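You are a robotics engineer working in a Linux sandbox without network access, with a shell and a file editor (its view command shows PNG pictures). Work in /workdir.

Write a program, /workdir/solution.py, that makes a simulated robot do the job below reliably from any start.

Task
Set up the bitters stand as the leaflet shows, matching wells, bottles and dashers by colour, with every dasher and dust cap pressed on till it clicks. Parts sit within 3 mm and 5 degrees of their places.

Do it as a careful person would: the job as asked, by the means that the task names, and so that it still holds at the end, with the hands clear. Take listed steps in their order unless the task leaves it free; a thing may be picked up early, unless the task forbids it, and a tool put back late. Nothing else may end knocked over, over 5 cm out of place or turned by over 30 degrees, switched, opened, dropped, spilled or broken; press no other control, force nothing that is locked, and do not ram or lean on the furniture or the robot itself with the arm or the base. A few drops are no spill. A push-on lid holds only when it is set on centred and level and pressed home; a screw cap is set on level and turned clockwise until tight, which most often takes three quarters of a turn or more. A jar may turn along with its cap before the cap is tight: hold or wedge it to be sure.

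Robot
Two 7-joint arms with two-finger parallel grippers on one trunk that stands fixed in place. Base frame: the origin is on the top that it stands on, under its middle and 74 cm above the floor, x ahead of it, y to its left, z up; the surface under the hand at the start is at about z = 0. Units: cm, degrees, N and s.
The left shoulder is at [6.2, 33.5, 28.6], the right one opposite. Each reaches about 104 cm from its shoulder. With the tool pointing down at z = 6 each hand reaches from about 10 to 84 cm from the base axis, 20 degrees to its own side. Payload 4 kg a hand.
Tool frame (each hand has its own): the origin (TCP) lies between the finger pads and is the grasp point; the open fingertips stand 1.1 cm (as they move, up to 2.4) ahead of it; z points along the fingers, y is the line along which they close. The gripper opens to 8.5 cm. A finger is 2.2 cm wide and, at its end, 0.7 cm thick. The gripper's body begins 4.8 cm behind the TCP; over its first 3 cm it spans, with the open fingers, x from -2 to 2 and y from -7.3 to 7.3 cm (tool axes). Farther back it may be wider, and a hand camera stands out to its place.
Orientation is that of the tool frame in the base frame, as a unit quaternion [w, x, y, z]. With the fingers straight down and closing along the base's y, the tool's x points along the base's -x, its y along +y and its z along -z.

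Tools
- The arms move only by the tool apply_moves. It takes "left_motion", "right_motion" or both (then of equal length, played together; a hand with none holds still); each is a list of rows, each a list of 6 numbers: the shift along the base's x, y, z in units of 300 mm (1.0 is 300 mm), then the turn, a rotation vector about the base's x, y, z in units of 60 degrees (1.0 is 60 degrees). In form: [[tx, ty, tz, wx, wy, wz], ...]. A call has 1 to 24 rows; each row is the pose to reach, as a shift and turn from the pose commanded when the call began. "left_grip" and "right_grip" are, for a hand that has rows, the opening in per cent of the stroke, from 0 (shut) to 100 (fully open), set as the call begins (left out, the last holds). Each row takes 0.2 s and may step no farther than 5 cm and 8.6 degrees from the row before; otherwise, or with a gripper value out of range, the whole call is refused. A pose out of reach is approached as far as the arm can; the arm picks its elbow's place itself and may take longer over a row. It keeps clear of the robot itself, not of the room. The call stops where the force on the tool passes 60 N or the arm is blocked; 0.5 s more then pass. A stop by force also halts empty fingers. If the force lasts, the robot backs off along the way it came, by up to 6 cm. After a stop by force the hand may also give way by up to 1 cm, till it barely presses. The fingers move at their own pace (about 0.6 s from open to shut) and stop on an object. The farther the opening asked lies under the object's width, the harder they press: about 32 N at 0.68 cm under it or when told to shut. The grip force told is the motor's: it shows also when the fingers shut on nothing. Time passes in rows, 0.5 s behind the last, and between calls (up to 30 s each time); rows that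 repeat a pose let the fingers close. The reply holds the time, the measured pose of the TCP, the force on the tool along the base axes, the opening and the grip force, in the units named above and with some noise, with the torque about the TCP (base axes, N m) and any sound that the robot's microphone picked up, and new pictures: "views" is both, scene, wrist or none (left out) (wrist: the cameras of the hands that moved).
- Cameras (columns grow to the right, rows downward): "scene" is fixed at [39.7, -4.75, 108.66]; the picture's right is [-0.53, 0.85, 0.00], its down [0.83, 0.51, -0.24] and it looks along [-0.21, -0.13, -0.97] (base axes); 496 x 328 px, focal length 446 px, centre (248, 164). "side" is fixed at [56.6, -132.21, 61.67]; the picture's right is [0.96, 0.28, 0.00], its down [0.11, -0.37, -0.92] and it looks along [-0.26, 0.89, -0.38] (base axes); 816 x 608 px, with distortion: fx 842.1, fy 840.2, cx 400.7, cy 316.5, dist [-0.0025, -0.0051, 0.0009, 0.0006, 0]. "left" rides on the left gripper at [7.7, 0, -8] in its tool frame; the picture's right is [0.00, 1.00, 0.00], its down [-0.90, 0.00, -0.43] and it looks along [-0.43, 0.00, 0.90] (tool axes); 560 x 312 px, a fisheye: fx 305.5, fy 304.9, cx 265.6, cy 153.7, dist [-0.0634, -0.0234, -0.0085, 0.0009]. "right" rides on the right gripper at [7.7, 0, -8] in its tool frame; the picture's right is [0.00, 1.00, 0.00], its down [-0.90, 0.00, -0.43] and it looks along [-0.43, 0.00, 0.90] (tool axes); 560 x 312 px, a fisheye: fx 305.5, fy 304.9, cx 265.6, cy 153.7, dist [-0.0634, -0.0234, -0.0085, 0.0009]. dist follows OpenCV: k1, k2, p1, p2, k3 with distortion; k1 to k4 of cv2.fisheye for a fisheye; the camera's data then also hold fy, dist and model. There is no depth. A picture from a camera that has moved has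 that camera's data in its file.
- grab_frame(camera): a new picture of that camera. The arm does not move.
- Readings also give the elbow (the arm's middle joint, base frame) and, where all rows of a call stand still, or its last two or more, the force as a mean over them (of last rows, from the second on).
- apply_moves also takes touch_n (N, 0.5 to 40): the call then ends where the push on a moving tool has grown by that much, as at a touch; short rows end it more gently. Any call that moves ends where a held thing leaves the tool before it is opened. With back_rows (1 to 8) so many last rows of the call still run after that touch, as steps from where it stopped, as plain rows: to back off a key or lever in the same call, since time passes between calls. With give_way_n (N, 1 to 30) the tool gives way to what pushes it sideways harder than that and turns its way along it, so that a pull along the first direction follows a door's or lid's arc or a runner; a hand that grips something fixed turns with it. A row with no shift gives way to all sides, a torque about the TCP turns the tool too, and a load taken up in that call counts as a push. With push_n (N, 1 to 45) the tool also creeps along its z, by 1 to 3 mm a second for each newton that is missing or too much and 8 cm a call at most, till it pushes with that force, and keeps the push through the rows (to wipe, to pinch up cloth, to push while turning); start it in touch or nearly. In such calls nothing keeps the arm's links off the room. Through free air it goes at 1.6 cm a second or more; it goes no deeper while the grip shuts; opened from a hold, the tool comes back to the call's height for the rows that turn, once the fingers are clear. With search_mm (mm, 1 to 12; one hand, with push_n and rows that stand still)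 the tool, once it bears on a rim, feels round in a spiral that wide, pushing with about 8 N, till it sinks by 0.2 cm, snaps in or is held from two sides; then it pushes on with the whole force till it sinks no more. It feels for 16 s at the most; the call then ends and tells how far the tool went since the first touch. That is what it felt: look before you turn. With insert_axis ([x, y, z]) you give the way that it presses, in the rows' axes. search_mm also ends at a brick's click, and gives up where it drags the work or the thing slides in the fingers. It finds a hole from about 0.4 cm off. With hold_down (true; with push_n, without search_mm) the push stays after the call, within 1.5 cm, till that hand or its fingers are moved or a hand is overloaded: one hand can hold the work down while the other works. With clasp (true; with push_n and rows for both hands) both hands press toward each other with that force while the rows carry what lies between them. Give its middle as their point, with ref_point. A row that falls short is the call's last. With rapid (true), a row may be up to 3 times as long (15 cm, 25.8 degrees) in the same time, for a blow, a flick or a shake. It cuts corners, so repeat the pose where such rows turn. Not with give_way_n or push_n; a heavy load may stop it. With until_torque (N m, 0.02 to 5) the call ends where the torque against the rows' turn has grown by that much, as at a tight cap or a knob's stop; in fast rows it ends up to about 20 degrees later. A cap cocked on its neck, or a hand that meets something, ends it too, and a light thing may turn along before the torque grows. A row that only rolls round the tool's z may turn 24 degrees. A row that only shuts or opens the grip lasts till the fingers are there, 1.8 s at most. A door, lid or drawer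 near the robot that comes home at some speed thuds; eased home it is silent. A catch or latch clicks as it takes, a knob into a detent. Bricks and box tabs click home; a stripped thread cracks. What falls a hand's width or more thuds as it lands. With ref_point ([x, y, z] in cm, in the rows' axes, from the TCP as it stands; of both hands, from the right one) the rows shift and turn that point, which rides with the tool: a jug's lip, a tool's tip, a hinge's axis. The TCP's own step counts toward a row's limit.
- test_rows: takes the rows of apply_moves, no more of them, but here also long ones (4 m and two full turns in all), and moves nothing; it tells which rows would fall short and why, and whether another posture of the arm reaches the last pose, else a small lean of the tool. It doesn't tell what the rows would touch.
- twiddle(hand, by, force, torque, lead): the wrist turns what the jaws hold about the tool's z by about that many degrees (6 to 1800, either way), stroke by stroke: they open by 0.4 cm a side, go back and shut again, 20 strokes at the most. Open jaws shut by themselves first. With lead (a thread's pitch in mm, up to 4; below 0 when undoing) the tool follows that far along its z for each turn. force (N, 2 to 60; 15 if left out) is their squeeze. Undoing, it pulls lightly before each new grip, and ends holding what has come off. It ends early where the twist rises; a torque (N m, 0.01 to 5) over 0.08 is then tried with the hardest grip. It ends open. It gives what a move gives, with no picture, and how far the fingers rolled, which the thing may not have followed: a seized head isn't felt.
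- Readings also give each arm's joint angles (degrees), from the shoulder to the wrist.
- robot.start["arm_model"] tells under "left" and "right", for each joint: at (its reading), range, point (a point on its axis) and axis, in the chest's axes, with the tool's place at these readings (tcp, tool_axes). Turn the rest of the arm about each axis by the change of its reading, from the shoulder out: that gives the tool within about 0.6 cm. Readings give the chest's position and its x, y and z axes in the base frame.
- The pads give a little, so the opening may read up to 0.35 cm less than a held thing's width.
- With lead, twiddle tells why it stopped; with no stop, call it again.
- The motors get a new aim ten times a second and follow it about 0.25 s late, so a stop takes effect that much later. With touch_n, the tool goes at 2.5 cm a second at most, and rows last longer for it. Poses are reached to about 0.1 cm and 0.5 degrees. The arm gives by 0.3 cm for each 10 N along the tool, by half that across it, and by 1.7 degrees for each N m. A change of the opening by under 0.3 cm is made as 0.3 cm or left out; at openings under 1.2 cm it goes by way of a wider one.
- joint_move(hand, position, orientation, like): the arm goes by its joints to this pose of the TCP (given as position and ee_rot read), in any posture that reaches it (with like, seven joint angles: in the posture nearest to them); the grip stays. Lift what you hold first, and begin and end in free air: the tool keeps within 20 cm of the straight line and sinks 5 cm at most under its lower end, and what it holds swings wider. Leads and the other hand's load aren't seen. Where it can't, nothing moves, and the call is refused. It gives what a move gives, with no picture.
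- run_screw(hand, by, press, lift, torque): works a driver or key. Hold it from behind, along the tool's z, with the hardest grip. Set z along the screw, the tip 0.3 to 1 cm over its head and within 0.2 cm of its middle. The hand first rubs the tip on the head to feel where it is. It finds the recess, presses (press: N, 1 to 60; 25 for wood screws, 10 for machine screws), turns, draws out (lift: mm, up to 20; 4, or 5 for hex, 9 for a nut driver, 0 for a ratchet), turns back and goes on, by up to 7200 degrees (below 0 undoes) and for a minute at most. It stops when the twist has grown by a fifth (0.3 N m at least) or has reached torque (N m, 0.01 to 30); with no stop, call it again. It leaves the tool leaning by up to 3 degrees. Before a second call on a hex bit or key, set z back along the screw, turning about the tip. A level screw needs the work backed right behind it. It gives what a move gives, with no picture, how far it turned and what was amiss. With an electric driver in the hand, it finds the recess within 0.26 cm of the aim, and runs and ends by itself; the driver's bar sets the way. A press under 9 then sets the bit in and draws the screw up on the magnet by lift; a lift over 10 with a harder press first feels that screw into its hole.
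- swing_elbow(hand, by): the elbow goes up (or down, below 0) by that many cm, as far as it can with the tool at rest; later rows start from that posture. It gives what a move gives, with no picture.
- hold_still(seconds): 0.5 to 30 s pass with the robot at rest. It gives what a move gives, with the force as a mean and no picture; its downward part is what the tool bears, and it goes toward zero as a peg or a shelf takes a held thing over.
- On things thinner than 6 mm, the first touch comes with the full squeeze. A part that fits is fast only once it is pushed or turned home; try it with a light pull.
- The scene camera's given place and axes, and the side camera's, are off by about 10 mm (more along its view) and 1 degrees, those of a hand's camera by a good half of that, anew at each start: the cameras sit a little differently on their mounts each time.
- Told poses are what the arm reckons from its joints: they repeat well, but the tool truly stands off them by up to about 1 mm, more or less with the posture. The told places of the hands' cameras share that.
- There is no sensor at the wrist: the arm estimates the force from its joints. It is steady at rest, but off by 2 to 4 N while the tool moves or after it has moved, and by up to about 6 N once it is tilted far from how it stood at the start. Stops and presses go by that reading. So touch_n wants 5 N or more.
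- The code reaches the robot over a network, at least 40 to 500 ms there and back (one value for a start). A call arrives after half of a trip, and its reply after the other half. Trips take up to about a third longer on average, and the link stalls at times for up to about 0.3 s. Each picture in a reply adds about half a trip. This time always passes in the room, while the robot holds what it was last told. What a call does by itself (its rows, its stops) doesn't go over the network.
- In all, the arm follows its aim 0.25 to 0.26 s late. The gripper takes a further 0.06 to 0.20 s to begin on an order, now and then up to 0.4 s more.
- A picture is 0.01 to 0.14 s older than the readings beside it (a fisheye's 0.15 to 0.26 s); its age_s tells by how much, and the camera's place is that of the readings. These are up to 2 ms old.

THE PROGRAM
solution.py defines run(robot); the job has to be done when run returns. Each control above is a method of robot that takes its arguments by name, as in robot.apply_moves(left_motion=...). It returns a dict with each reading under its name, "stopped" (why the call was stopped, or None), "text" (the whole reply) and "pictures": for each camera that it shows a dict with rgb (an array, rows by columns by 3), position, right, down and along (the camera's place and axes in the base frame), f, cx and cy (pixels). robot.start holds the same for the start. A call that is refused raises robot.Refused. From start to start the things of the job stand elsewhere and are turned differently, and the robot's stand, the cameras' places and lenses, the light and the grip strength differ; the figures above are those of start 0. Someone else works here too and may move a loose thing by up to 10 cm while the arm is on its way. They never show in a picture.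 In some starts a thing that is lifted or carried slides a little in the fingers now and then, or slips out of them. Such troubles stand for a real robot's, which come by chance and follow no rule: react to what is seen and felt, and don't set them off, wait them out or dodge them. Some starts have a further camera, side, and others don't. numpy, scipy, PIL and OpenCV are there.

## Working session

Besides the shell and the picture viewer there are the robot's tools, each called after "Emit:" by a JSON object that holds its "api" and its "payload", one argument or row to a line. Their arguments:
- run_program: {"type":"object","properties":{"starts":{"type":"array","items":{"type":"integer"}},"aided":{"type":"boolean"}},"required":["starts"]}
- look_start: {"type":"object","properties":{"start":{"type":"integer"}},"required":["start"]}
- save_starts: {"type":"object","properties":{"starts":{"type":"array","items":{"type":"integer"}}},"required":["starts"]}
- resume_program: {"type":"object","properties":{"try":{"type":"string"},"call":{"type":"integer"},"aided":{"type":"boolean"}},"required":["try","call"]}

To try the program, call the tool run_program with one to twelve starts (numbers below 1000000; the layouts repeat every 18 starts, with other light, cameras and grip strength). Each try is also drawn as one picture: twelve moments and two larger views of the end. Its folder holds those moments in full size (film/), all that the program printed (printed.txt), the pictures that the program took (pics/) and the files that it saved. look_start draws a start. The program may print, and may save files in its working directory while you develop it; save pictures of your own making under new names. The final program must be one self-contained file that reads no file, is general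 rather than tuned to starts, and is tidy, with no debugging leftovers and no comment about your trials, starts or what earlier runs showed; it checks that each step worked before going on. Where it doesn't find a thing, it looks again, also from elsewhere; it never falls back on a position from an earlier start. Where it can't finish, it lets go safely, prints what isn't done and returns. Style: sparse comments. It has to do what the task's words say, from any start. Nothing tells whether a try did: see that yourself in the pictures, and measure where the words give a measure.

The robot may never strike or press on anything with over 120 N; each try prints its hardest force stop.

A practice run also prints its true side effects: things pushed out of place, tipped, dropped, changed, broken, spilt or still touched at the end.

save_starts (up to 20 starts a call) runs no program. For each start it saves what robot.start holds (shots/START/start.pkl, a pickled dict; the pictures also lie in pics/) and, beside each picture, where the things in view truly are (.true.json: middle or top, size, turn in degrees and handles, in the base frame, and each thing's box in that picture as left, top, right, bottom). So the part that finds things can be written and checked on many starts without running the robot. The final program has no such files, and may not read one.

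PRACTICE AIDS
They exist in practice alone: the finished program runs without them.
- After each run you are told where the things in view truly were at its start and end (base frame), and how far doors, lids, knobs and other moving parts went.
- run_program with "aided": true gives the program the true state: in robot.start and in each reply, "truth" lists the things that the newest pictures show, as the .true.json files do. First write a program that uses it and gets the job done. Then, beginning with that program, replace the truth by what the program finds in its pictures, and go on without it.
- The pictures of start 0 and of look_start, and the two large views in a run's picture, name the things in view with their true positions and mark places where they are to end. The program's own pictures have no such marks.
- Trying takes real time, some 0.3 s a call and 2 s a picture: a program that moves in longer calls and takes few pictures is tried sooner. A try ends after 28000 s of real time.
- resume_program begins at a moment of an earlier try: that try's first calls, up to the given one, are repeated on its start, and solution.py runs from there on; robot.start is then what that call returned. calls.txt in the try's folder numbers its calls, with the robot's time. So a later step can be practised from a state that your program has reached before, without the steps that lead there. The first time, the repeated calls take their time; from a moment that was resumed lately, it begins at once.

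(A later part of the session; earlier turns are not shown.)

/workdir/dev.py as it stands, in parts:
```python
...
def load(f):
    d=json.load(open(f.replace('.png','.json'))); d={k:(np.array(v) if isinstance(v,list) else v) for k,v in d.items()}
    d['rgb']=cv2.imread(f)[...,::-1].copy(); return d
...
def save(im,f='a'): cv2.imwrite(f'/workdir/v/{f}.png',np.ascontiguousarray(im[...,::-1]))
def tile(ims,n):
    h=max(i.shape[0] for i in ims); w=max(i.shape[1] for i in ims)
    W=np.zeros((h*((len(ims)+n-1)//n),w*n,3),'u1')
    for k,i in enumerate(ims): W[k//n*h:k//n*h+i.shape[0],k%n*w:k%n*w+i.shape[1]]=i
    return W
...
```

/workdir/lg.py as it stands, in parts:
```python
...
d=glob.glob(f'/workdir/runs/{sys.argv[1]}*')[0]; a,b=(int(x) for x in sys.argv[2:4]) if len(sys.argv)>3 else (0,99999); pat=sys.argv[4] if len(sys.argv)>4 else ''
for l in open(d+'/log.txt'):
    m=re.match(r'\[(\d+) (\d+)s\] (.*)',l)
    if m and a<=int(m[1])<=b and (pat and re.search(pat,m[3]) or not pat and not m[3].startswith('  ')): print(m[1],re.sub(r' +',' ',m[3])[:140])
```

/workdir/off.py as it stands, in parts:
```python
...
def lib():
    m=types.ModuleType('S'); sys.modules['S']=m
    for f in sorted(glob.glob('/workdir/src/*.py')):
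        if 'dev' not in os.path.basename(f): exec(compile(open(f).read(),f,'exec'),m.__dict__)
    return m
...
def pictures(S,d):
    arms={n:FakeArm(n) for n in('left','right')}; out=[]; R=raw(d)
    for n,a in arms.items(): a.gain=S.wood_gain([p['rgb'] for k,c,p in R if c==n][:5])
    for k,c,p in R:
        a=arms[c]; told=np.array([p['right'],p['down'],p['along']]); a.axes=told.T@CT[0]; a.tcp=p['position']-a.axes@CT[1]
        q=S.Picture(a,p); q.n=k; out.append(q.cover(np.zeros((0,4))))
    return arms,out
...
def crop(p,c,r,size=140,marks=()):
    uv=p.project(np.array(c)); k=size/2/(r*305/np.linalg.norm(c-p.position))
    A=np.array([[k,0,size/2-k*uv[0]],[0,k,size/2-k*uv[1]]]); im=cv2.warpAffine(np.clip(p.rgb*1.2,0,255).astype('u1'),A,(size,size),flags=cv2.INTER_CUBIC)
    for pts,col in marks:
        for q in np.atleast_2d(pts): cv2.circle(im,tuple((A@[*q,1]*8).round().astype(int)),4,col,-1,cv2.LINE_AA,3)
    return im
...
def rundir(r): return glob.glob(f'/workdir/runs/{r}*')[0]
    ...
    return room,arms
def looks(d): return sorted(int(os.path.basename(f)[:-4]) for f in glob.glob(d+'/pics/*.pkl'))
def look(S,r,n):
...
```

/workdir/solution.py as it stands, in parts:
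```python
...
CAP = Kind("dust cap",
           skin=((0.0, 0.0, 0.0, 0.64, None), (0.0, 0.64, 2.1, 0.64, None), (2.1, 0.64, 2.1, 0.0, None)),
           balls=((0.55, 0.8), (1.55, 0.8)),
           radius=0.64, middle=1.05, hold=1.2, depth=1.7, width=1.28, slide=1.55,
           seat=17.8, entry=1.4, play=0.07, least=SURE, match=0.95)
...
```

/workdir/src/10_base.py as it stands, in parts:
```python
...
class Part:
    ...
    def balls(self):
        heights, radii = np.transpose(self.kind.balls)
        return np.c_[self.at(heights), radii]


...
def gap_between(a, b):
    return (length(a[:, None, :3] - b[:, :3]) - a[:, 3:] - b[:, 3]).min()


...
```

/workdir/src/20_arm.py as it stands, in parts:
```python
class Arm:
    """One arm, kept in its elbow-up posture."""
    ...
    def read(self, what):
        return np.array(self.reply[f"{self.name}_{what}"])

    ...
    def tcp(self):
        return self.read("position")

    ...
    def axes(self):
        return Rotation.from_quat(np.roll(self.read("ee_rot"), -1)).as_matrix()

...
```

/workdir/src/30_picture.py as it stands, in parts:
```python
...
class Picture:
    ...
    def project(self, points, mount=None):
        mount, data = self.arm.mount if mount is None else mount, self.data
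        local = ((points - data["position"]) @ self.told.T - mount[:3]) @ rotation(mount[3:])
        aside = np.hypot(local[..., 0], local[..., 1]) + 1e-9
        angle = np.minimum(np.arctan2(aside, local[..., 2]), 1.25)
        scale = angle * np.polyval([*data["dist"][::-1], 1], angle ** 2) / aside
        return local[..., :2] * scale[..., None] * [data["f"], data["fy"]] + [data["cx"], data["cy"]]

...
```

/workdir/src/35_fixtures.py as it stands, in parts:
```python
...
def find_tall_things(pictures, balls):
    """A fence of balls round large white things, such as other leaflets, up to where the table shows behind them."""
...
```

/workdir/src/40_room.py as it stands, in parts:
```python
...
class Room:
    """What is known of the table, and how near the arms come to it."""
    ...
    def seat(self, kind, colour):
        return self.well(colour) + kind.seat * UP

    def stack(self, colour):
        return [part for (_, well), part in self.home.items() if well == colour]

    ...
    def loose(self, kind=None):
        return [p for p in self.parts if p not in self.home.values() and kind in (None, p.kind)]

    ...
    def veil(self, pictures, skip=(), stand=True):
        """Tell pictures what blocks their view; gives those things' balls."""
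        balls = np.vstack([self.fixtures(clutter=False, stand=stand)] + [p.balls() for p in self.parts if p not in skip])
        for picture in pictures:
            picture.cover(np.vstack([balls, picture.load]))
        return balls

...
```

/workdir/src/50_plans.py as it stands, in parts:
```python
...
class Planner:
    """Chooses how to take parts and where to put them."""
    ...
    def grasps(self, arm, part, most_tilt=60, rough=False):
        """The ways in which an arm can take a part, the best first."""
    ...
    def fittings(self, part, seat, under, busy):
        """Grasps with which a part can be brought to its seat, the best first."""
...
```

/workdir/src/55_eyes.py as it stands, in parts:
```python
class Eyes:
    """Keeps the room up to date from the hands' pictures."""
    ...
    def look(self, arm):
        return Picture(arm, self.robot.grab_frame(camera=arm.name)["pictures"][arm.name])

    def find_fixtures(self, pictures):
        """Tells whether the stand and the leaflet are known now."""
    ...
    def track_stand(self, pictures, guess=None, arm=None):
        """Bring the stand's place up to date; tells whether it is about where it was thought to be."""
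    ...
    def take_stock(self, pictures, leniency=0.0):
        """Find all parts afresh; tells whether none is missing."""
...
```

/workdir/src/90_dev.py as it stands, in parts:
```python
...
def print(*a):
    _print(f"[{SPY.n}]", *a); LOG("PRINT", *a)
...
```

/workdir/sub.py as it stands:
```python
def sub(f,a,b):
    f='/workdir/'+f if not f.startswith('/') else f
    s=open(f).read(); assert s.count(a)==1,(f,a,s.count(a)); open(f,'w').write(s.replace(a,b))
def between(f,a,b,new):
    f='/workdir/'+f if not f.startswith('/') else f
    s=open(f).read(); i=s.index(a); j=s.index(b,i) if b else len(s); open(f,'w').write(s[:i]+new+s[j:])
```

```bash
cd /workdir && cat > /tmp/r208.py <<'E'
from off import *
S=lib(); d=rundir('046_start208')
calls=[l.split() for l in open(d+'/calls.txt')]
grabs=[int(c[0]) for c in calls if c[-1]=='grab_frame']
fake,P=pictures(S,d); P=[p for p in P if p.n>0]
for g,p in zip(grabs,P): p.call=g
class R: pass
r=R(); r.start=pickle.load(open(glob.glob('/workdir/shots/10/start.pkl')[0],'rb'))
arms=[S.Arm(r,n) for n in('left','right')]; A={a.name:a for a in arms}
for a in arms: a.gain=fake[a.name].gain
for p in P: p.arm=A[p.arm.name]
room=S.Room(arms); eyes=S.Eyes(r,room); pl=S.Planner(room)
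sel=lambda a,b:[p for p in P if a<=p.call<=b]
print(eyes.find_fixtures(sel(1,34)),room.stand,room.leaflet,room.wall)
for a in arms[::-1]: print(eyes.track_stand([p for p in sel(1,120) if p.arm is a],arm=a),a.mount)
room.tall=S.find_tall_things(sel(1,120),room.veil(sel(1,120))); print('tall',len(room.tall))
def show():
    for p in room.loose(): print('  ',p,p.foot,p.axis)
    print('  block',room.block,'clutter',len(room.clutter), room.clutter[:len(room.clutter)//2,:2].round().astype(int).tolist()[:80])
print(eyes.take_stock(sel(1,120))); show()
def home(kind,cols):
    for c in cols:
        room.parts=[p for p in room.parts if not(p.kind is kind and p.colour==c)]
        p=S.Part(kind,c,room.seat(kind,c)); room.parts.append(p); room.home[kind,c]=p
home(S.BOTTLE,S.COLOURS); home(S.DASHER,['red'])
print(eyes.take_stock(sel(269,291))); show()
home(S.DASHER,S.COLOURS)
for p in room.loose(S.CAP):
    print(p.foot,[len(pl.grasps(a,p,30)) for a in arms],[len(pl.fittings(p,room.seat(S.CAP,c),room.stack(c),arms[1])) for c in S.COLOURS])
print(eyes.take_stock(sel(456,475))); show()
for p in room.loose(S.CAP):
    print(p.foot,[len(pl.grasps(a,p,30)) for a in arms],[len(pl.fittings(p,room.seat(S.CAP,c),room.stack(c),arms[1])) for c in S.COLOURS])
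E
./py /tmp/r208.py 2>&1 | cut -c1-400
```

```text
True [ 41.6   7.2 350. ] [ 41.82  27.72 371.  ] (array([-0.05,  1.  ,  0.  ]), np.float64(40.70185753876822))
True [-0.63 -0.92 -1.09 -0.34  0.24 -1.07]
True [-0.52  0.05  0.73  0.24  0.37  0.26]
tall 0
True
   red bottle [ 25.94 -12.11   0.03] [0. 0. 1.]
   green bottle [12.66 -8.5   0.04] [0. 0. 1.]
   yellow bottle [  7.92 -16.78   0.06] [0. 0. 1.]
   purple bottle [15.24 -0.17  0.05] [0. 0. 1.]
   red dasher [50.14 -5.43  0.6 ] [0. 0. 1.]
   green dasher [ 55.07 -15.14  -0.  ] [0. 0. 1.]
   yellow dasher [64.13 -8.8   0.01] [0. 0. 1.]
   purple dasher [ 43.02 -11.8    1.36] [ 0.04 -1.    0.  ]
   black dust cap [67.62 10.58 -0.01] [0. 0. 1.]
   black dust cap [ 57.41 -10.67  -0.01] [0. 0. 1.]
   black dust cap [63.59 -0.68  0.  ] [0. 0. 1.]
   black dust cap [71.22 19.1  -0.01] [0. 0. 1.]
  block [ 47.3  -5.2 358. ] clutter 14 [[83, -2], [84, -9], [84, -8], [84, -3], [84, -2], [85, -3], [85, -2]]
True
   green dasher [ 53.64 -13.26   1.34] [-0.58  0.82  0.  ]
   yellow dasher [64.19 -8.82  0.  ] [0. 0. 1.]
   purple dasher [ 43.08 -11.85   1.33] [ 0.03 -1.    0.  ]
   black dust cap [ 57.49 -10.72  -0.04] [0. 0. 1.]
   black dust cap [63.72 -0.74 -0.02] [0. 0. 1.]
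   black dust cap [67.62 10.6  -0.04] [0. 0. 1.]
   black dust cap [49.99  9.55  0.  ] [0. 0. 1.]
  block [ 47.6  -5.2 358. ] clutter 32 [[0, -55], [1, -56], [1, -55], [71, 19], [72, 20], [84, -9], [84, -8], [84, -3], [84, -2], [84, -1], [85, -8], [85, -7], [85, -3], [85, -2], [85, -1], [86, -1]]
[ 57.49 -10.72  -0.04] [134, 142] [276, 276, 276, 276]
[63.72 -0.74 -0.02] [90, 71] [161, 161, 161, 161]
[67.62 10.6  -0.04] [88, 38] [126, 126, 126, 126]
[49.99  9.55  0.  ] [0, 0] [0, 0, 0, 0]
True
   black dust cap [ 57.47 -10.75  -0.06] [0. 0. 1.]
   black dust cap [67.71 10.54 -0.02] [0. 0. 1.]
   black dust cap [71.27 19.06 -0.02] [0. 0. 1.]
   black dust cap [63.68 -0.81 -0.  ] [0. 0. 1.]
  block [ 47.3  -5.2 178. ] clutter 14 [[83, -3], [84, -9], [84, -8], [84, -3], [84, -2], [85, -3], [85, -2]]
[ 57.47 -10.75  -0.06] [137, 144] [281, 281, 281, 281]
[67.71 10.54 -0.02] [90, 40] [130, 130, 130, 130]
[71.27 19.06 -0.02] [81, 12] [93, 93, 93, 93]
[63.68 -0.81 -0.  ] [90, 71] [161, 161, 161, 161]
```

```bash
cd /workdir && python3 - <<'E'
t=open('/tmp/r208.py').read()
t=t[:t.index("print(eyes.take_stock(sel(269,291)))")]+'''
old=S.postures
def spy(pictures,kind,colour,spot,balls):
    out=list(old(pictures,kind,colour,spot,balls))
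    if kind is S.CAP: print(spot,len(pictures),[(p.foot,p.lying,round(float(m),2),round(float(S.gap_between(p.balls(),balls)),2)) for p,m in out])
    return out
S.postures=spy
Q=sel(269,291)
print(eyes.take_stock(Q))
ims=[]
for c in ([49.99,9.55,1],[71.25,19.1,1]):
    for p in Q:
        ims.append(crop(p,np.array(c,float),4,160,[(p.project(np.array(c,float)),(255,0,255))]))
save('/workdir/v/ph.png',tile(ims,6)) if False else cv2.imwrite('/workdir/v/ph208.png',np.vstack([np.hstack(ims[:6]),np.hstack(ims[6:])])[...,::-1])
'''
open('/tmp/r208b.py','w').write(t)
E
./py /tmp/r208b.py 2>&1 | cut -c1-300 | tail -22
```

```text
   purple bottle [15.24 -0.17  0.05] [0. 0. 1.]
   red dasher [50.14 -5.43  0.6 ] [0. 0. 1.]
   green dasher [ 55.07 -15.14  -0.  ] [0. 0. 1.]
   yellow dasher [64.13 -8.8   0.01] [0. 0. 1.]
   purple dasher [ 43.02 -11.8    1.36] [ 0.04 -1.    0.  ]
   black dust cap [67.62 10.58 -0.01] [0. 0. 1.]
   black dust cap [ 57.41 -10.67  -0.01] [0. 0. 1.]
   black dust cap [63.59 -0.68  0.  ] [0. 0. 1.]
   black dust cap [71.22 19.1  -0.01] [0. 0. 1.]
  block [ 47.3  -5.2 358. ] clutter 14 [[83, -2], [84, -9], [84, -8], [84, -3], [84, -2], [85, -3], [85, -2]]
[ 57.6 -10.8   0. ] 4 [(array([ 57.49, -10.72,  -0.04]), np.False_, 0.87, 1.73), (array([58.03, -9.37,  0.62]), np.True_, 0.52, 0.99)]
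[67.6 10.8  0. ] 3 [(array([67.62, 10.6 , -0.04]), np.False_, 0.74, 10.35), (array([67.43, 10.14,  0.65]), np.True_, 0.6, 9.7)]
[71.2 19.2  0. ] 2 [(array([71.07, 19.11, -0.02]), np.False_, 0.71, 5.95), (array([70.47, 18.71,  0.65]), np.True_, 0.57, 5.84)]
[63.6 -0.8  0. ] 3 [(array([63.72, -0.74, -0.02]), np.False_, 0.82, 4.87), (array([64.29,  0.61,  0.64]), np.True_, 0.62, 4.84)]
[83.6 -8.8  0. ] 3 []
[86.8  6.8  0. ] 2 [(array([87.32,  7.87, -0.  ]), np.False_, 0.5, 25.61), (array([86.84,  7.77,  0.64]), np.True_, 0.48, 25.8)]
[41.2 11.2  0. ] 1 [(array([41.09, 10.95,  0.  ]), np.False_, 0.65, -0.8)]
[38.  11.6  0. ] 1 [(array([37.27, 11.44,  0.64]), np.True_, 0.64, -0.95)]
[48.4 10.4  0. ] 1 []
[49.6 10.   0. ] 1 [(array([49.99,  9.55,  0.  ]), np.False_, 0.74, -1.08)]
[30.4 12.8  0. ] 1 []
True
```

View /workdir/v/ph208.png

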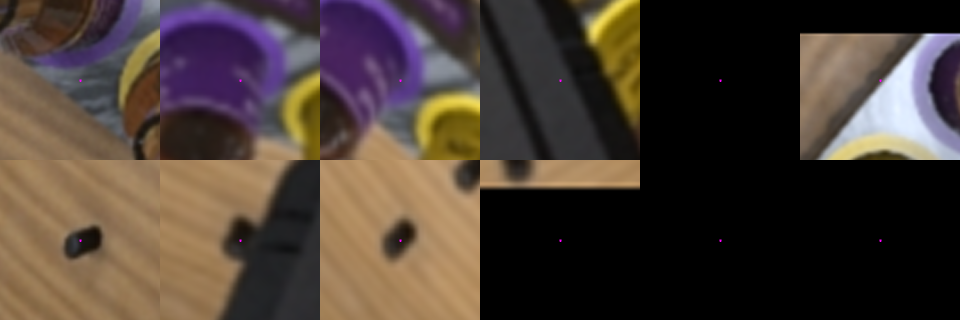

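```bash
cd /workdir && grep -n "def postures" -A 24 src/37_parts.py && grep -n "def take_stock" -A 34 src/55_eyes.py | grep -n dev; cat > /tmp/reg.py <<'E'
from off import *
import re
S=lib()
runs=sorted(os.path.basename(d) for d in glob.glob('/workdir/runs/0[34]*') if os.path.exists(d+'/log.txt') and glob.glob(d+'/pics/*.pkl'))
runs=[r for r in runs if r>='034'][int(sys.argv[1])::2]
old=S.postures; C=[]
def spy(pictures,kind,colour,spot,balls):
    out=list(old(pictures,kind,colour,spot,balls))
    if kind is S.CAP: C.extend((p,float(m),float(S.gap_between(p.balls(),balls)),len(pictures)) for p,m in out)
    return out
S.postures=spy
for r in runs:
    d=rundir(r); L=looks(d); last=None
    for l in open(d+'/log.txt'):
        m=re.match(r'\[(\d+) (\d+)s\] (.*)',l)
        if not m: continue
        n=int(m[1])
        if 'Setback' in m[3]: last=n
        if m[3].startswith('stock') and last is not None:
            try:
                PR=[look(S,r,k) for k in L if last<k<=n]
                if not PR: continue
                room=PR[-1][1]; P=[p for p,_ in PR]; C.clear()
                ok=S.Eyes(None,room).take_stock(P)
            except Exception as e:
                print(r,n,'ERR',repr(e)[:80]); continue
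            chosen=room.loose(S.CAP)
            odd=[(p.foot.round(1).tolist(),'L' if p.lying else 'U',round(m,2),round(g,2),k,'CHOSEN' if any(p is c for c in chosen) else '') for p,m,g,k in C if m>0.6 and g<-0.2]
            print(r,n,ok,len(P),odd,flush=True)
E
(OMP_NUM_THREADS=1 timeout 560 ./py /tmp/reg.py 0 > /tmp/reg0.txt 2>&1 &) ; OMP_NUM_THREADS=1 timeout 560 ./py /tmp/reg.py 1 > /tmp/reg1.txt 2>&1; sleep 5; wc -l /tmp/reg?.txt; cat /tmp/reg0.txt /tmp/reg1.txt | grep -v '\[\]$' | cut -c1-260 | head -70
```

```text
78:def postures(pictures, kind, colour, spot, balls):
79-    """The ways in which a part may stand, lie or lean near a spot, clear of the given balls, each with its merit."""
80-    reach = 0.5 + 0.6 * kind.radius
81-    matches = [settle(pictures, Part(kind, colour, spot + z * UP), reach) for z in kind.rests]
82-    lying = Part(kind, colour, spot + [-kind.middle, 0, kind.radius], heading(0.0))
83-    matches.append(settle(pictures, lying, reach * (1 + (kind is BOTTLE)), 180))
84-    if kind is BOTTLE:
85-        matches.append(settle(pictures, matches[-1][0].reversed(kind.middle), reach, 16))
86-        matches += [tumble(pictures, lying)] if spot[2] else []
87-    for part, score in matches:
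88-        leans = 0 < abs(part.axis[2]) < 1
89-        weakest = likeness(pictures, part, part.foot[None], part.axis[None], np.min)[0]
90-        clear = gap_between(part.balls(), balls) > (-2.4 if leans else -0.9)
91-        if score <= 0 or score * weakest < 0.085 or not clear or leans and not part.lying:
92-            continue
93-        if leans:
94-            part = fit_part(pictures[:5], part, [0.3, 0.3, 0.3], unit(np.cross(UP, part.axis)), 10)[0]
95-        for _ in range(2):
96-            part, agreement = fit_part(pictures[:5], part, [0.3, 0.3, 0.03], UP, 10 * part.lying)
97-        LOG("  ", kind.name, colour, part.foot.round(1), f"{score:.2f} {agreement:.2f} {weakest:.2f}", part.axis.round(2), leans)  # dev
98-        yield part, (score + 2 * agreement) / 3 - 0.05 * part.lying - 0.05 * leans
99-
100-
101-def blobs(pictures, kind, colour, ground):
102-    """Spots at a height over which a part's colour shows, the clearest first."""
26:85-        LOG("stock", len(room.parts), *(f"\n    {p} {p.foot.round(1)} {p.axis.round(1)}" for p in room.loose()))  # dev
  37 /tmp/reg0.txt
  41 /tmp/reg1.txt
  78 total
034_start54 167 True 6 [([39.0, -10.1, -0.0], 'U', 0.64, -0.86, 2, ''), ([25.0, 3.5, -0.0], 'U', 0.7, -1.02, 2, '')]
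034_start54 269 False 4 [([29.7, -1.1, -0.0], 'U', 0.66, -0.86, 2, ''), ([31.6, -2.9, 0.0], 'U', 0.71, -0.94, 2, '')]
034_start64 281 True 5 [([32.0, 12.3, 0.6], 'L', 0.65, -0.95, 1, ''), ([20.9, -25.0, 0.6], 'L', 0.65, -0.77, 1, '')]
034_start64 368 True 5 [([49.1, 9.8, 0.0], 'U', 0.61, -0.93, 1, '')]
039_start100 629 True 5 [([38.9, 11.4, -0.0], 'U', 0.67, -0.64, 1, '')]
039_start100 655 True 11 [([33.9, 12.2, 0.0], 'U', 0.61, -0.84, 1, ''), ([42.2, 11.0, -0.0], 'U', 0.61, -0.81, 1, '')]
039_start100 721 False 8 [([30.3, 12.6, 0.0], 'U', 0.65, -0.85, 2, '')]
039_start100 756 True 16 [([30.3, 12.6, 0.0], 'U', 0.69, -0.88, 3, '')]
039_start100 841 True 6 [([35.8, 11.6, 0.0], 'U', 0.61, -1.11, 1, '')]
039_start100 951 True 9 [([30.4, 12.6, 0.0], 'U', 0.6, -0.91, 1, '')]
039_start89 428 True 5 [([53.6, -2.4, 0.6], 'L', 0.67, -0.83, 4, '')]
040_start118 167 True 8 [([36.4, 11.6, 0.0], 'U', 0.65, -0.91, 3, '')]
041_start127 524 False 11 [([40.4, -6.9, 0.0], 'U', 0.61, -1.0, 6, ''), ([33.3, 7.0, 4.8], 'L', 0.62, -0.47, 3, '')]
041_start135 185 True 10 [([46.9, 20.5, -0.0], 'U', 0.62, -0.9, 5, '')]
041_start135 228 False 8 [([47.0, 21.4, -0.0], 'U', 0.7, -0.83, 3, ''), ([45.6, 8.2, 0.0], 'U', 0.66, -0.8, 2, '')]
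041_start135 263 True 16 [([47.0, 21.4, -0.0], 'U', 0.7, -0.83, 3, ''), ([44.9, -0.7, -0.0], 'U', 0.7, -0.9, 2, '')]
034_start56 274 True 8 [([43.6, -14.6, 0.0], 'U', 0.64, -0.8, 2, '')]
034_start61 331 True 6 [([34.4, -15.6, 0.0], 'U', 0.65, -0.96, 1, ''), ([15.4, 22.2, 0.6], 'L', 0.65, -0.81, 2, '')]
034_start61 428 True 6 [([34.9, -7.7, 0.0], 'U', 0.72, -0.94, 1, '')]
037_start74 614 False 8 [([43.5, -6.3, 0.0], 'U', 0.65, -0.82, 4, '')]
037_start74 826 True 6 [([43.6, -11.6, 0.0], 'U', 0.61, -0.81, 2, '')]
037_start74 924 True 10 [([43.7, 10.5, 0.0], 'U', 0.6, -0.82, 4, '')]
037_start74 1021 True 10 [([43.6, 7.6, -0.0], 'U', 0.63, -0.93, 4, ''), ([43.5, -2.3, -0.0], 'U', 0.6, -1.0, 5, ''), ([43.6, 8.7, -0.0], 'U', 0.62, -0.97, 4, '')]
037_start89 822 True 8 [([42.5, 8.2, -0.0], 'U', 0.61, -1.11, 3, '')]
042_start158 338 True 6 [([36.1, 25.2, 0.0], 'U', 0.61, -0.8, 3, '')]
```

```bash
cd /workdir && ./py - <<'E'
from sub import sub
sub('src/37_parts.py','''        yield part, (score + 2 * agreement) / 3 - 0.05 * part.lying - 0.05 * leans
''','''        if kind is not CAP or gap_between(part.balls(), balls) > -0.7:  # the stand's dark sides look like caps
            yield part, (score + 2 * agreement) / 3 - 0.05 * part.lying - 0.05 * leans
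''')
E
sed -n 93,101p src/37_parts.py; ./py /tmp/r208.py 2>&1 | cut -c1-200 | sed -n 19,32p
python3 build.py final && python3 -m py_compile solution.py && diff solution.py final_v1.py.bak; awk 'length>120' solution.py | wc -l
```

```text
        if leans:
            part = fit_part(pictures[:5], part, [0.3, 0.3, 0.3], unit(np.cross(UP, part.axis)), 10)[0]
        for _ in range(2):
            part, agreement = fit_part(pictures[:5], part, [0.3, 0.3, 0.03], UP, 10 * part.lying)
        LOG("  ", kind.name, colour, part.foot.round(1), f"{score:.2f} {agreement:.2f} {weakest:.2f}", part.axis.round(2), leans)  # dev
        if kind is not CAP or gap_between(part.balls(), balls) > -0.7:  # the stand's dark sides look like caps
            yield part, (score + 2 * agreement) / 3 - 0.05 * part.lying - 0.05 * leans


True
   green dasher [ 53.64 -13.26   1.34] [-0.58  0.82  0.  ]
   yellow dasher [64.19 -8.82  0.  ] [0. 0. 1.]
   purple dasher [ 43.08 -11.85   1.33] [ 0.03 -1.    0.  ]
   black dust cap [ 57.49 -10.72  -0.04] [0. 0. 1.]
   black dust cap [63.72 -0.74 -0.02] [0. 0. 1.]
   black dust cap [67.62 10.6  -0.04] [0. 0. 1.]
   black dust cap [71.07 19.11 -0.02] [0. 0. 1.]
  block [ 47.6  -5.2 358. ] clutter 28 [[0, -55], [1, -56], [1, -55], [84, -9], [84, -8], [84, -3], [84, -2], [84, -1], [85, -8], [85, -7], [85, -3], [85, -2], [85, -1], [86, -1]]
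[ 57.49 -10.72  -0.04] [134, 142] [276, 276, 276, 276]
[63.72 -0.74 -0.02] [90, 71] [161, 161, 161, 161]
[67.62 10.6  -0.04] [88, 38] [126, 126, 126, 126]
[71.07 19.11 -0.02] [80, 12] [92, 92, 92, 92]
True
813,814c813
<         if kind is not CAP or gap_between(part.balls(), balls) > -0.7:  # the stand's dark sides look like caps
<             yield part, (score + 2 * agreement) / 3 - 0.05 * part.lying - 0.05 * leans
---
>         yield part, (score + 2 * agreement) / 3 - 0.05 * part.lying - 0.05 * leans
0
```

Emit:
{"api": "run_program", "payload": {
  "starts": [216,217,226,233,228,230,222,224],
  "aided": false
}}

```text
start 216: the program ran to its end; ended at 750 s after 477 calls; force stops 0; side effects: none; picture: runs/047_start216/film.png
truly, at the start (base frame, cm): bitters stand middle [27.5, -4.1, 2.1], turned -44.0 degrees; red bitters bottle middle [7.2, -8.4, 6.8], turned -96.0 degrees; green bitters bottle middle [11.7, 20.4, 6.8], turned 31.0 degrees; yellow bitters bottle middle [1.3, 13.4, 6.8], turned 135.0 degrees; purple bitters bottle middle [10.0, 0.2, 6.8], turned -137.0 degrees; red dasher middle [32.5, -21.8, 3.0], turned 101.0 degrees; dust cap middle [48.5, -25.8, 1.1], turned 154.0 degrees; green dasher middle [19.8, -18.5, 3.0], turned -2.0 degrees; dust cap middle [45.3, -19.9, 1.1], turned 112.0 degrees; yellow dasher middle [40.1, -47.6, 3.0], turned 103.0 degrees; dust cap middle [44.3, -24.4, 1.1], turned 92.0 degrees; purple dasher middle [32.8, -29.6, 3.6], turned 135.0 degrees; dust cap middle [53.0, -26.5, 1.1], turned 146.0 degrees; leaflet middle [42.4, 8.3, 13.3], turned -42.0 degrees; white button middle [53.6, -51.1, 0.9], turned -45.0 degrees; red button middle [57.5, -54.9, 0.9], turned -45.0 degrees
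truly, at the end (base frame, cm): bitters stand middle [27.5, -4.1, 2.1], turned -44.0 degrees; red bitters bottle middle [19.5, 3.6, 8.0], turned -96.0 degrees; green bitters bottle middle [25.0, -1.5, 8.0], turned 31.0 degrees; yellow bitters bottle middle [30.3, -6.7, 8.0], turned 135.0 degrees; purple bitters bottle middle [35.5, -12.0, 8.0], turned -136.0 degrees; red dasher middle [19.5, 3.6, 16.3], turned 101.0 degrees; dust cap middle [19.5, 3.6, 18.9], turned -146.0 degrees; green dasher middle [25.0, -1.5, 16.3], turned -2.0 degrees; dust cap middle [25.0, -1.5, 18.9], turned 112.0 degrees; yellow dasher middle [30.3, -6.7, 16.3], turned 103.0 degrees; dust cap middle [30.3, -6.7, 18.9], turned 92.0 degrees; purple dasher middle [35.5, -12.0, 16.3], turned 135.0 degrees; dust cap middle [35.5, -12.0, 18.9], turned 146.0 degrees

start 217: the program ran to its end; ended at 747 s after 447 calls; force stops 0; side effects: none; picture: runs/047_start217/film.png
truly, at the start (base frame, cm): bitters stand middle [36.3, 3.6, 2.1], turned -88.0 degrees; red bitters bottle middle [15.3, 9.8, 6.8], turned 122.0 degrees; green bitters bottle middle [26.4, 32.5, 6.8], turned 2.0 degrees; yellow bitters bottle middle [16.5, 18.6, 6.8], turned -1.0 degrees; purple bitters bottle middle [27.5, 23.7, 6.8], turned -34.0 degrees; red dasher middle [26.5, -16.2, 3.0], turned 30.0 degrees; dust cap middle [44.2, -22.0, 1.1], turned 70.0 degrees; green dasher middle [28.4, -9.3, 3.0], turned -94.0 degrees; dust cap middle [28.2, -35.9, 1.1], turned 5.0 degrees; yellow dasher middle [8.1, -20.8, 3.0], turned 32.0 degrees; dust cap middle [49.3, -17.9, 1.1], turned -148.0 degrees; purple dasher middle [17.0, -7.6, 3.6], turned 92.0 degrees; dust cap middle [40.7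, -18.6, 1.1], turned 34.0 degrees; leaflet middle [58.2, 14.4, 13.3], turned -83.0 degrees; nozzle middle [36.3, -48.6, 2.5], turned 172.0 degrees; nozzle rest middle [36.3, -49.5, 0.7], turned -90.0 degrees
truly, at the end (base frame, cm): bitters stand middle [36.3, 3.6, 2.1], turned -88.0 degrees; red bitters bottle middle [35.9, 14.6, 8.0], turned 122.0 degrees; green bitters bottle middle [36.1, 7.3, 8.0], turned 1.0 degrees; yellow bitters bottle middle [36.5, -0.1, 8.0], turned -2.0 degrees; purple bitters bottle middle [36.8, -7.4, 8.0], turned -34.0 degrees; red dasher middle [35.9, 14.6, 16.3], turned 59.0 degrees; dust cap middle [36.5, -0.1, 18.9], turned 69.0 degrees; green dasher middle [36.1, 7.3, 16.3], turned -139.0 degrees; dust cap middle [36.8, -7.4, 18.9], turned 5.0 degrees; yellow dasher middle [36.5, -0.1, 16.3], turned 48.0 degrees; dust cap middle [36.1, 7.3, 18.9], turned -149.0 degrees; purple dasher middle [36.8, -7.4, 16.3], turned 92.0 degrees; dust cap middle [35.9, 14.6, 18.9], turned 26.0 degrees

start 226: the program ran to its end; ended at 839 s after 507 calls; force stops 0; side effects: none; picture: runs/047_start226/film.png
truly, at the start (base frame, cm): bitters stand middle [41.2, 7.2, 2.1], turned -8.0 degrees; red bitters bottle middle [26.0, -12.1, 6.8], turned 8.0 degrees; green bitters bottle middle [12.8, -8.4, 6.8], turned -126.0 degrees; yellow bitters bottle middle [8.0, -16.7, 6.8], turned 73.0 degrees; purple bitters bottle middle [15.3, -0.1, 6.8], turned 12.0 degrees; red dasher middle [50.2, -5.4, 3.6], turned 178.0 degrees; dust cap middle [57.5, -10.6, 1.1], turned -100.0 degrees; green dasher middle [55.1, -15.1, 3.0], turned 94.0 degrees; dust cap middle [63.7, -0.7, 1.1], turned 155.0 degrees;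 yellow dasher middle [64.2, -8.7, 3.0], turned 72.0 degrees; dust cap middle [67.7, 10.6, 1.1], turned -14.0 degrees; purple dasher middle [43.2, -14.7, 1.4], turned 2.0 degrees; dust cap middle [71.2, 19.2, 1.1], turned 106.0 degrees; leaflet middle [42.2, 28.0, 13.3], turned 11.0 degrees; drying block middle [47.3, -5.3, 1.0], turned -2.0 degrees
truly, at the end (base frame, cm): bitters stand middle [41.2, 7.2, 2.1], turned -8.0 degrees; red bitters bottle middle [30.3, 8.8, 8.0], turned 3.0 degrees; green bitters bottle middle [37.6, 7.7, 8.0], turned -141.0 degrees; yellow bitters bottle middle [45.0, 6.7, 8.0], turned 72.0 degrees; purple bitters bottle middle [52.3, 5.6, 8.0], turned 11.0 degrees; red dasher middle [30.3, 8.8, 16.3], turned 178.0 degrees; dust cap middle [30.3, 8.8, 18.9], turned -100.0 degrees; green dasher middle [37.6, 7.7, 16.3], turned 94.0 degrees; dust cap middle [37.6, 7.7, 18.9], turned 158.0 degrees; yellow dasher middle [45.0, 6.7, 16.3], turned 42.0 degrees; dust cap middle [45.0, 6.7, 18.9], turned 4.0 degrees; purple dasher middle [52.3, 5.6, 16.3], turned 148.0 degrees; dust cap middle [52.3, 5.6, 18.9], turned 105.0 degrees

start 233: the program ran to its end; ended at 1347 s after 876 calls; force stops 0; side effects: none; picture: runs/047_start233/film.png
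truly, at the start (base frame, cm): bitters stand middle [47.4, 5.0, 2.1], turned 4.0 degrees; red bitters bottle middle [27.6, -24.6, 6.8], turned -80.0 degrees; green bitters bottle middle [11.4, 5.1, 6.8], turned 90.0 degrees; yellow bitters bottle middle [6.2, -15.6, 6.8], turned -166.0 degrees; purple bitters bottle middle [25.4, 9.7, 6.8], turned 126.0 degrees; red dasher middle [74.9, -4.7, 3.0], turned -14.0 degrees; dust cap middle [54.2, -2.6, 1.1], turned -120.0 degrees; green dasher middle [50.5, -2.6, 1.3], turned 2.0 degrees; dust cap middle [76.3, 0.5, 1.1], turned 148.0 degrees; yellow dasher middle [68.5, -9.3, 3.6], turned -173.0 degrees; dust cap middle [70.6, -2.9, 1.1], turned -76.0 degrees; purple dasher middle [56.0, -2.9, 1.3], turned -1.0 degrees; dust cap middle [71.8, 9.1, 1.1], turned -129.0 degrees; leaflet middle [46.5, 28.0, 13.3], turned 0.0 degrees; drying block middle [59.9, -10.3, 1.0], turned 7.0 degrees
truly, at the end (base frame, cm): bitters stand middle [47.4, 5.0, 2.1], turned 4.0 degrees; red bitters bottle middle [36.3, 4.2, 8.0], turned -80.0 degrees; green bitters bottle middle [43.7, 4.6, 8.0], turned 90.0 degrees; yellow bitters bottle middle [51.1, 5.3, 8.0], turned -166.0 degrees; purple bitters bottle middle [58.6, 5.9, 8.0], turned 123.0 degrees; red dasher middle [36.3, 4.2, 16.3], turned -51.0 degrees; dust cap middle [36.3, 4.2, 18.9], turned -102.0 degrees; green dasher middle [43.7, 4.6, 16.3], turned -65.0 degrees; dust cap middle [58.6, 5.9, 18.9], turned 133.0 degrees; yellow dasher middle [51.1, 5.3, 16.3], turned 171.0 degrees; dust cap middle [43.7, 4.6, 18.9], turned -79.0 degrees; purple dasher middle [58.6, 5.9, 16.3], turned -3.0 degrees; dust cap middle [51.1, 5.3, 18.9], turned -129.0 degrees
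Setback: the black dust cap slipped out of the fingers.
Setback: the black dust cap did not go in.

start 228: the program ran to its end; ended at 928 s after 549 calls; force stops 0; side effects: none; picture: runs/047_start228/film.png
truly, at the start (base frame, cm): bitters stand middle [36.0, -15.5, 2.1], turned -84.0 degrees; red bitters bottle middle [11.7, 5.8, 6.8], turned -86.0 degrees; green bitters bottle middle [39.8, 22.5, 6.8], turned -61.0 degrees; yellow bitters bottle middle [12.2, 18.0, 6.8], turned 106.0 degrees; purple bitters bottle middle [26.1, 5.0, 6.8], turned 4.0 degrees; red dasher middle [26.3, -32.8, 1.4], turned -92.0 degrees; dust cap middle [32.9, -41.8, 1.1], turned 75.0 degrees; green dasher middle [28.1, -21.2, 1.4], turned -60.0 degrees; dust cap middle [38.8, -39.7, 1.1], turned 58.0 degrees; yellow dasher middle [28.7, -37.6, 3.0], turned 50.0 degrees; dust cap middle [46.2, -44.7, 1.1], turned -178.0 degrees; purple dasher middle [18.6, -29.4, 3.6], turned 86.0 degrees; dust cap middle [27.3, -49.2, 1.1], turned -24.0 degrees; leaflet middle [56.3, -20.4, 13.3], turned -90.0 degrees; nozzle middle [36.3, -68.6, 2.5], turned 172.0 degrees; blue button middle [27.6, -64.0, 0.9], turned -90.0 degrees
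truly, at the end (base frame, cm): bitters stand middle [36.0, -15.5, 2.1], turned -84.0 degrees; red bitters bottle middle [34.9, -4.5, 8.0], turned -67.0 degrees; green bitters bottle middle [35.7, -11.8, 8.0], turned -61.0 degrees; yellow bitters bottle middle [36.5, -19.2, 8.0], turned 105.0 degrees; purple bitters bottle middle [37.2, -26.6, 8.0], turned 5.0 degrees; red dasher middle [34.9, -4.5, 16.3], turned -106.0 degrees; dust cap middle [36.5, -19.2, 18.9], turned 90.0 degrees; green dasher middle [35.7, -11.8, 16.3], turned -109.0 degrees; dust cap middle [34.9, -4.5, 18.9], turned 57.0 degrees; yellow dasher middle [36.5, -19.2, 16.3], turned 51.0 degrees; dust cap middle [37.2, -26.6, 18.9], turned -117.0 degrees; purple dasher middle [37.2, -26.6, 16.3], turned 86.0 degrees; dust cap middle [35.7, -11.8, 18.9], turned -9.0 degrees

start 230: the program ran to its end; ended at 842 s after 512 calls; force stops 0; side effects: none; picture: runs/047_start230/film.png
truly, at the start (base frame, cm): bitters stand middle [32.0, 11.8, 2.1], turned 89.0 degrees; red bitters bottle middle [2.7, 18.4, 6.8], turned 31.0 degrees; green bitters bottle middle [31.9, 39.0, 6.8], turned -139.0 degrees; yellow bitters bottle middle [23.2, 41.7, 6.8], turned -53.0 degrees; purple bitters bottle middle [12.8, 23.0, 6.8], turned 136.0 degrees; red dasher middle [15.1, -15.3, 3.6], turned 84.0 degrees; dust cap middle [35.6, -20.4, 1.1], turned 148.0 degrees; green dasher middle [9.7, 5.4, 3.0], turned 82.0 degrees; dust cap middle [26.4, -12.7, 1.1], turned -126.0 degrees; yellow dasher middle [16.5, -29.4, 1.3], turned 173.0 degrees; dust cap middle [24.4, -3.5, 1.1], turned 68.0 degrees; purple dasher middle [15.7, -9.5, 3.6], turned 84.0 degrees; dust cap middle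 [35.9, -11.4, 1.1], turned 168.0 degrees; leaflet middle [49.1, 15.7, 13.3], turned -85.0 degrees; drying block middle [15.4, -12.4, 1.0], turned -96.0 degrees; nozzle middle [31.3, -43.6, 2.5], turned 172.0 degrees
truly, at the end (base frame, cm): bitters stand middle [32.0, 11.8, 2.1], turned 89.0 degrees; red bitters bottle middle [31.9, 0.8, 8.0], turned 31.0 degrees; green bitters bottle middle [32.0, 8.2, 8.0], turned -144.0 degrees; yellow bitters bottle middle [32.1, 15.4, 8.0], turned -38.0 degrees; purple bitters bottle middle [32.2, 22.9, 8.0], turned 136.0 degrees; red dasher middle [31.9, 0.8, 16.3], turned 84.0 degrees; dust cap middle [32.1, 15.4, 18.9], turned 178.0 degrees; green dasher middle [32.0, 8.2, 16.3], turned 82.0 degrees; dust cap middle [32.0, 8.2, 18.9], turned -127.0 degrees; yellow dasher middle [32.1, 15.4, 16.3], turned 102.0 degrees; dust cap middle [32.2, 22.9, 18.9], turned 83.0 degrees; purple dasher middle [32.2, 22.9, 16.3], turned 8.0 degrees; dust cap middle [31.9, 0.8, 18.9], turned 168.0 degrees

start 222: the program ran to its end; ended at 805 s after 493 calls; force stops 0; side effects: none; picture: runs/047_start222/film.png
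truly, at the start (base frame, cm): bitters stand middle [36.7, 9.8, 2.1], turned -89.0 degrees; red bitters bottle middle [22.9, 29.0, 6.8], turned -174.0 degrees; green bitters bottle middle [43.8, 36.0, 6.8], turned -38.0 degrees; yellow bitters bottle middle [15.9, 34.2, 6.8], turned 12.0 degrees; purple bitters bottle middle [33.1, 35.8, 6.8], turned 9.0 degrees; red dasher middle [35.3, -21.6, 3.0], turned 126.0 degrees; dust cap middle [31.6, -10.9, 1.1], turned -12.0 degrees; green dasher middle [29.4, -3.1, 3.0], turned 11.0 degrees; dust cap middle [27.5, -18.8, 1.1], turned 60.0 degrees; yellow dasher middle [4.6, -15.5, 3.0], turned -152.0 degrees; dust cap middle [36.3, -14.6, 1.1], turned -168.0 degrees; purple dasher middle [8.8, -0.5, 3.0], turned -44.0 degrees; dust cap middle [44.6, -18.1, 1.1], turned -16.0 degrees; leaflet middle [53.8, 6.6, 13.3], turned -86.0 degrees; drying block middle [22.3, -12.0, 1.0], turned -90.0 degrees; nozzle middle [36.3, -43.6, 2.5], turned 172.0 degrees
truly, at the end (base frame, cm): bitters stand middle [36.7, 9.8, 2.1], turned -89.0 degrees; red bitters bottle middle [36.4, 20.9, 8.0], turned -174.0 degrees; green bitters bottle middle [36.6, 13.5, 8.0], turned -37.0 degrees; yellow bitters bottle middle [36.9, 6.2, 8.0], turned -18.0 degrees; purple bitters bottle middle [37.0, -1.3, 8.0], turned 9.0 degrees; red dasher middle [36.4, 20.9, 16.3], turned 126.0 degrees; dust cap middle [36.4, 20.9, 18.9], turned -13.0 degrees; green dasher middle [36.6, 13.5, 16.3], turned 11.0 degrees; dust cap middle [36.9, 6.2, 18.9], turned 60.0 degrees; yellow dasher middle [36.9, 6.2, 16.3], turned -151.0 degrees; dust cap middle [36.6, 13.5, 18.9], turned -167.0 degrees; purple dasher middle [37.0, -1.3, 16.3], turned -44.0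 degrees; dust cap middle [37.0, -1.3, 18.9], turned -25.0 degrees
Setback: the black dust cap is not between the fingers.

start 224: the program ran to its end; ended at 992 s after 572 calls; force stops 0; side effects: none; picture: runs/047_start224/film.png
truly, at the start (base frame, cm): bitters stand middle [36.4, -9.4, 2.1], turned -102.0 degrees; red bitters bottle middle [18.0, 12.1, 6.8], turned 101.0 degrees; green bitters bottle middle [33.4, 29.5, 6.8], turned -2.0 degrees; yellow bitters bottle middle [18.2, 35.0, 6.8], turned -16.0 degrees; purple bitters bottle middle [34.4, 17.0, 6.8], turned 136.0 degrees; red dasher middle [18.4, -26.3, 3.0], turned -15.0 degrees; dust cap middle [36.5, -27.6, 1.1], turned -44.0 degrees; green dasher middle [25.0, -3.9, 3.0], turned 141.0 degrees; dust cap middle [37.8, -38.3, 1.1], turned -34.0 degrees; yellow dasher middle [28.3, -46.4, 1.3], turned -163.0 degrees; dust cap middle [42.0, -28.9, 1.1], turned 108.0 degrees; purple dasher middle [22.5, -15.0, 3.0], turned 16.0 degrees; dust cap middle [45.3, -32.9, 1.1], turned -133.0 degrees; leaflet middle [61.3, -7.9, 13.3], turned -92.0 degrees; nozzle middle [36.3, -58.6, 2.5], turned 172.0 degrees; nozzle rest middle [36.3, -59.5, 0.7], turned -90.0 degrees
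truly, at the end (base frame, cm): bitters stand middle [36.4, -9.4, 2.1], turned -102.0 degrees; red bitters bottle middle [38.8, 1.4, 8.0], turned 101.0 degrees; green bitters bottle middle [37.3, -5.8, 8.0], turned -2.0 degrees; yellow bitters bottle middle [35.7, -13.1, 8.0], turned 31.0 degrees; purple bitters bottle middle [34.0, -20.3, 8.0], turned 121.0 degrees; red dasher middle [38.8, 1.4, 16.3], turned -15.0 degrees; dust cap middle [34.0, -20.3, 18.9], turned 1.0 degrees; green dasher middle [37.3, -5.8, 16.3], turned 141.0 degrees; dust cap middle [35.7, -13.1, 18.9], turned -4.0 degrees; yellow dasher middle [35.7, -13.1, 16.3], turned 138.0 degrees; dust cap middle [38.8, 1.4, 18.9], turned 108.0 degrees; purple dasher middle [34.0, -20.3, 16.3], turned 16.0 degrees; dust cap middle [37.3, -5.8, 18.9], turned -133.0 degrees
Setback: the yellow dasher slipped out of the fingers.
Setback: the yellow dasher slipped out of the fingers.
```

```bash
cd /workdir && grep -n hold_still runs/047_start233/calls.txt; cat > /tmp/r233.py <<'E'
from off import *
S=lib(); d=rundir('047_start233')
calls=[l.split() for l in open(d+'/calls.txt')]
grabs=[int(c[0]) for c in calls if c[-1]=='grab_frame']
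fake,P=pictures(S,d); P=[p for p in P if p.n>0]
for g,p in zip(grabs,P): p.call=g
hs=[int(c[0]) for c in calls if c[-1]=='hold_still']
for p in P:
    if p.call>hs[0]-30:
        print(p.call,p.n,p.arm.name[0],p.tcp.round(1),'tilt',round(np.degrees(np.arctan2(p.axes[2,0],-p.axes[2,2]))))
E
./py /tmp/r233.py
```

```text
564:564 874.0 s hold_still
565:565 875.5 s hold_still
727:727 1109.4 s hold_still
728:728 1111.0 s hold_still
538 589 r [51.   4.3 27.5] tilt -30
540 591 r [51.1  4.3 22.9] tilt -30
549 601 r [51.1  4.2 23.8] tilt -30
555 607 r [71.8 -7.5 17.2] tilt -30
558 610 r [76.1 -0.3  2.8] tilt -30
568 620 r [ 56.6 -27.8  36. ] tilt 0
571 623 r [ 42.7 -31.7  34. ] tilt 0
574 627 r [ 42.6 -35.8  32. ] tilt 0
577 630 r [ 34.2 -12.5  30. ] tilt 0
580 633 r [47.5  5.  27. ] tilt 0
589 642 l [47.6  5.  27. ] tilt 0
603 657 r [ 78.5 -17.3  17.2] tilt -30
606 660 r [ 85.7 -13.1   2.8] tilt -30
613 667 r [58.5  4.9 27.5] tilt -30
615 669 r [58.5  5.  22.9] tilt -30
733 790 r [72.8  3.1  5.9] tilt -30
744 801 r [ 48.3 -24.3  36. ] tilt 0
747 804 r [ 40.2 -27.1  34. ] tilt 0
750 807 r [26.7 -7.  30. ] tilt 0
754 811 r [47.6  5.  27. ] tilt 0
764 822 l [47.6  5.1 27. ] tilt 0
772 830 l [70.6  7.9 18.9] tilt -15
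775 833 l [72.6  4.1  2.9] tilt -15
789 847 r [65.5 -1.2 19.5] tilt 0
793 852 r [72.5  2.7  2.7] tilt 45
805 864 r [ 40.5 -10.9   4.8] tilt -45
816 875 r [37.9 -9.3 19.5] tilt 0
820 879 r [ 38.9 -10.3   2.6] tilt -45
828 887 r [ 40.4 -11.5   5.4] tilt 45
840 900 r [35.7 -6.8 18.9] tilt -15
843 903 r [38.7 -9.7  2.8] tilt -15
850 910 r [58.2  5.8 27.5] tilt -15
852 912 r [58.3  5.9 22.9] tilt -15
861 921 r [58.2  5.9 23.7] tilt -15
866 926 r [47.7  4.8 30. ] tilt 0
869 929 r [47.6  4.9 30. ] tilt 0
873 933 r [47.5  4.9 30. ] tilt 0
```

```bash
cd /workdir && cat >> /tmp/r233.py <<'E'
ims=[]
for c in (558,603,606,613,615,772,775,843):
    p=[q for q in P if q.call==c][0]
    if c in(603,772):
        q=[q for q in P if q.call>c][0]; t=q.tcp+1.7*q.axes[:,2]; r=2.2
    else: t=p.tcp+1.7*p.axes[:,2]; r=2.2
    ims.append(cv2.convertScaleAbs(crop(p,t,r,240),alpha=1.6))
cv2.imwrite('/workdir/v/c233.png',np.vstack([np.hstack(ims[:4]),np.hstack(ims[4:])])[...,::-1])
E
./py /tmp/r233.py >/dev/null
```

```text
(no output)
```

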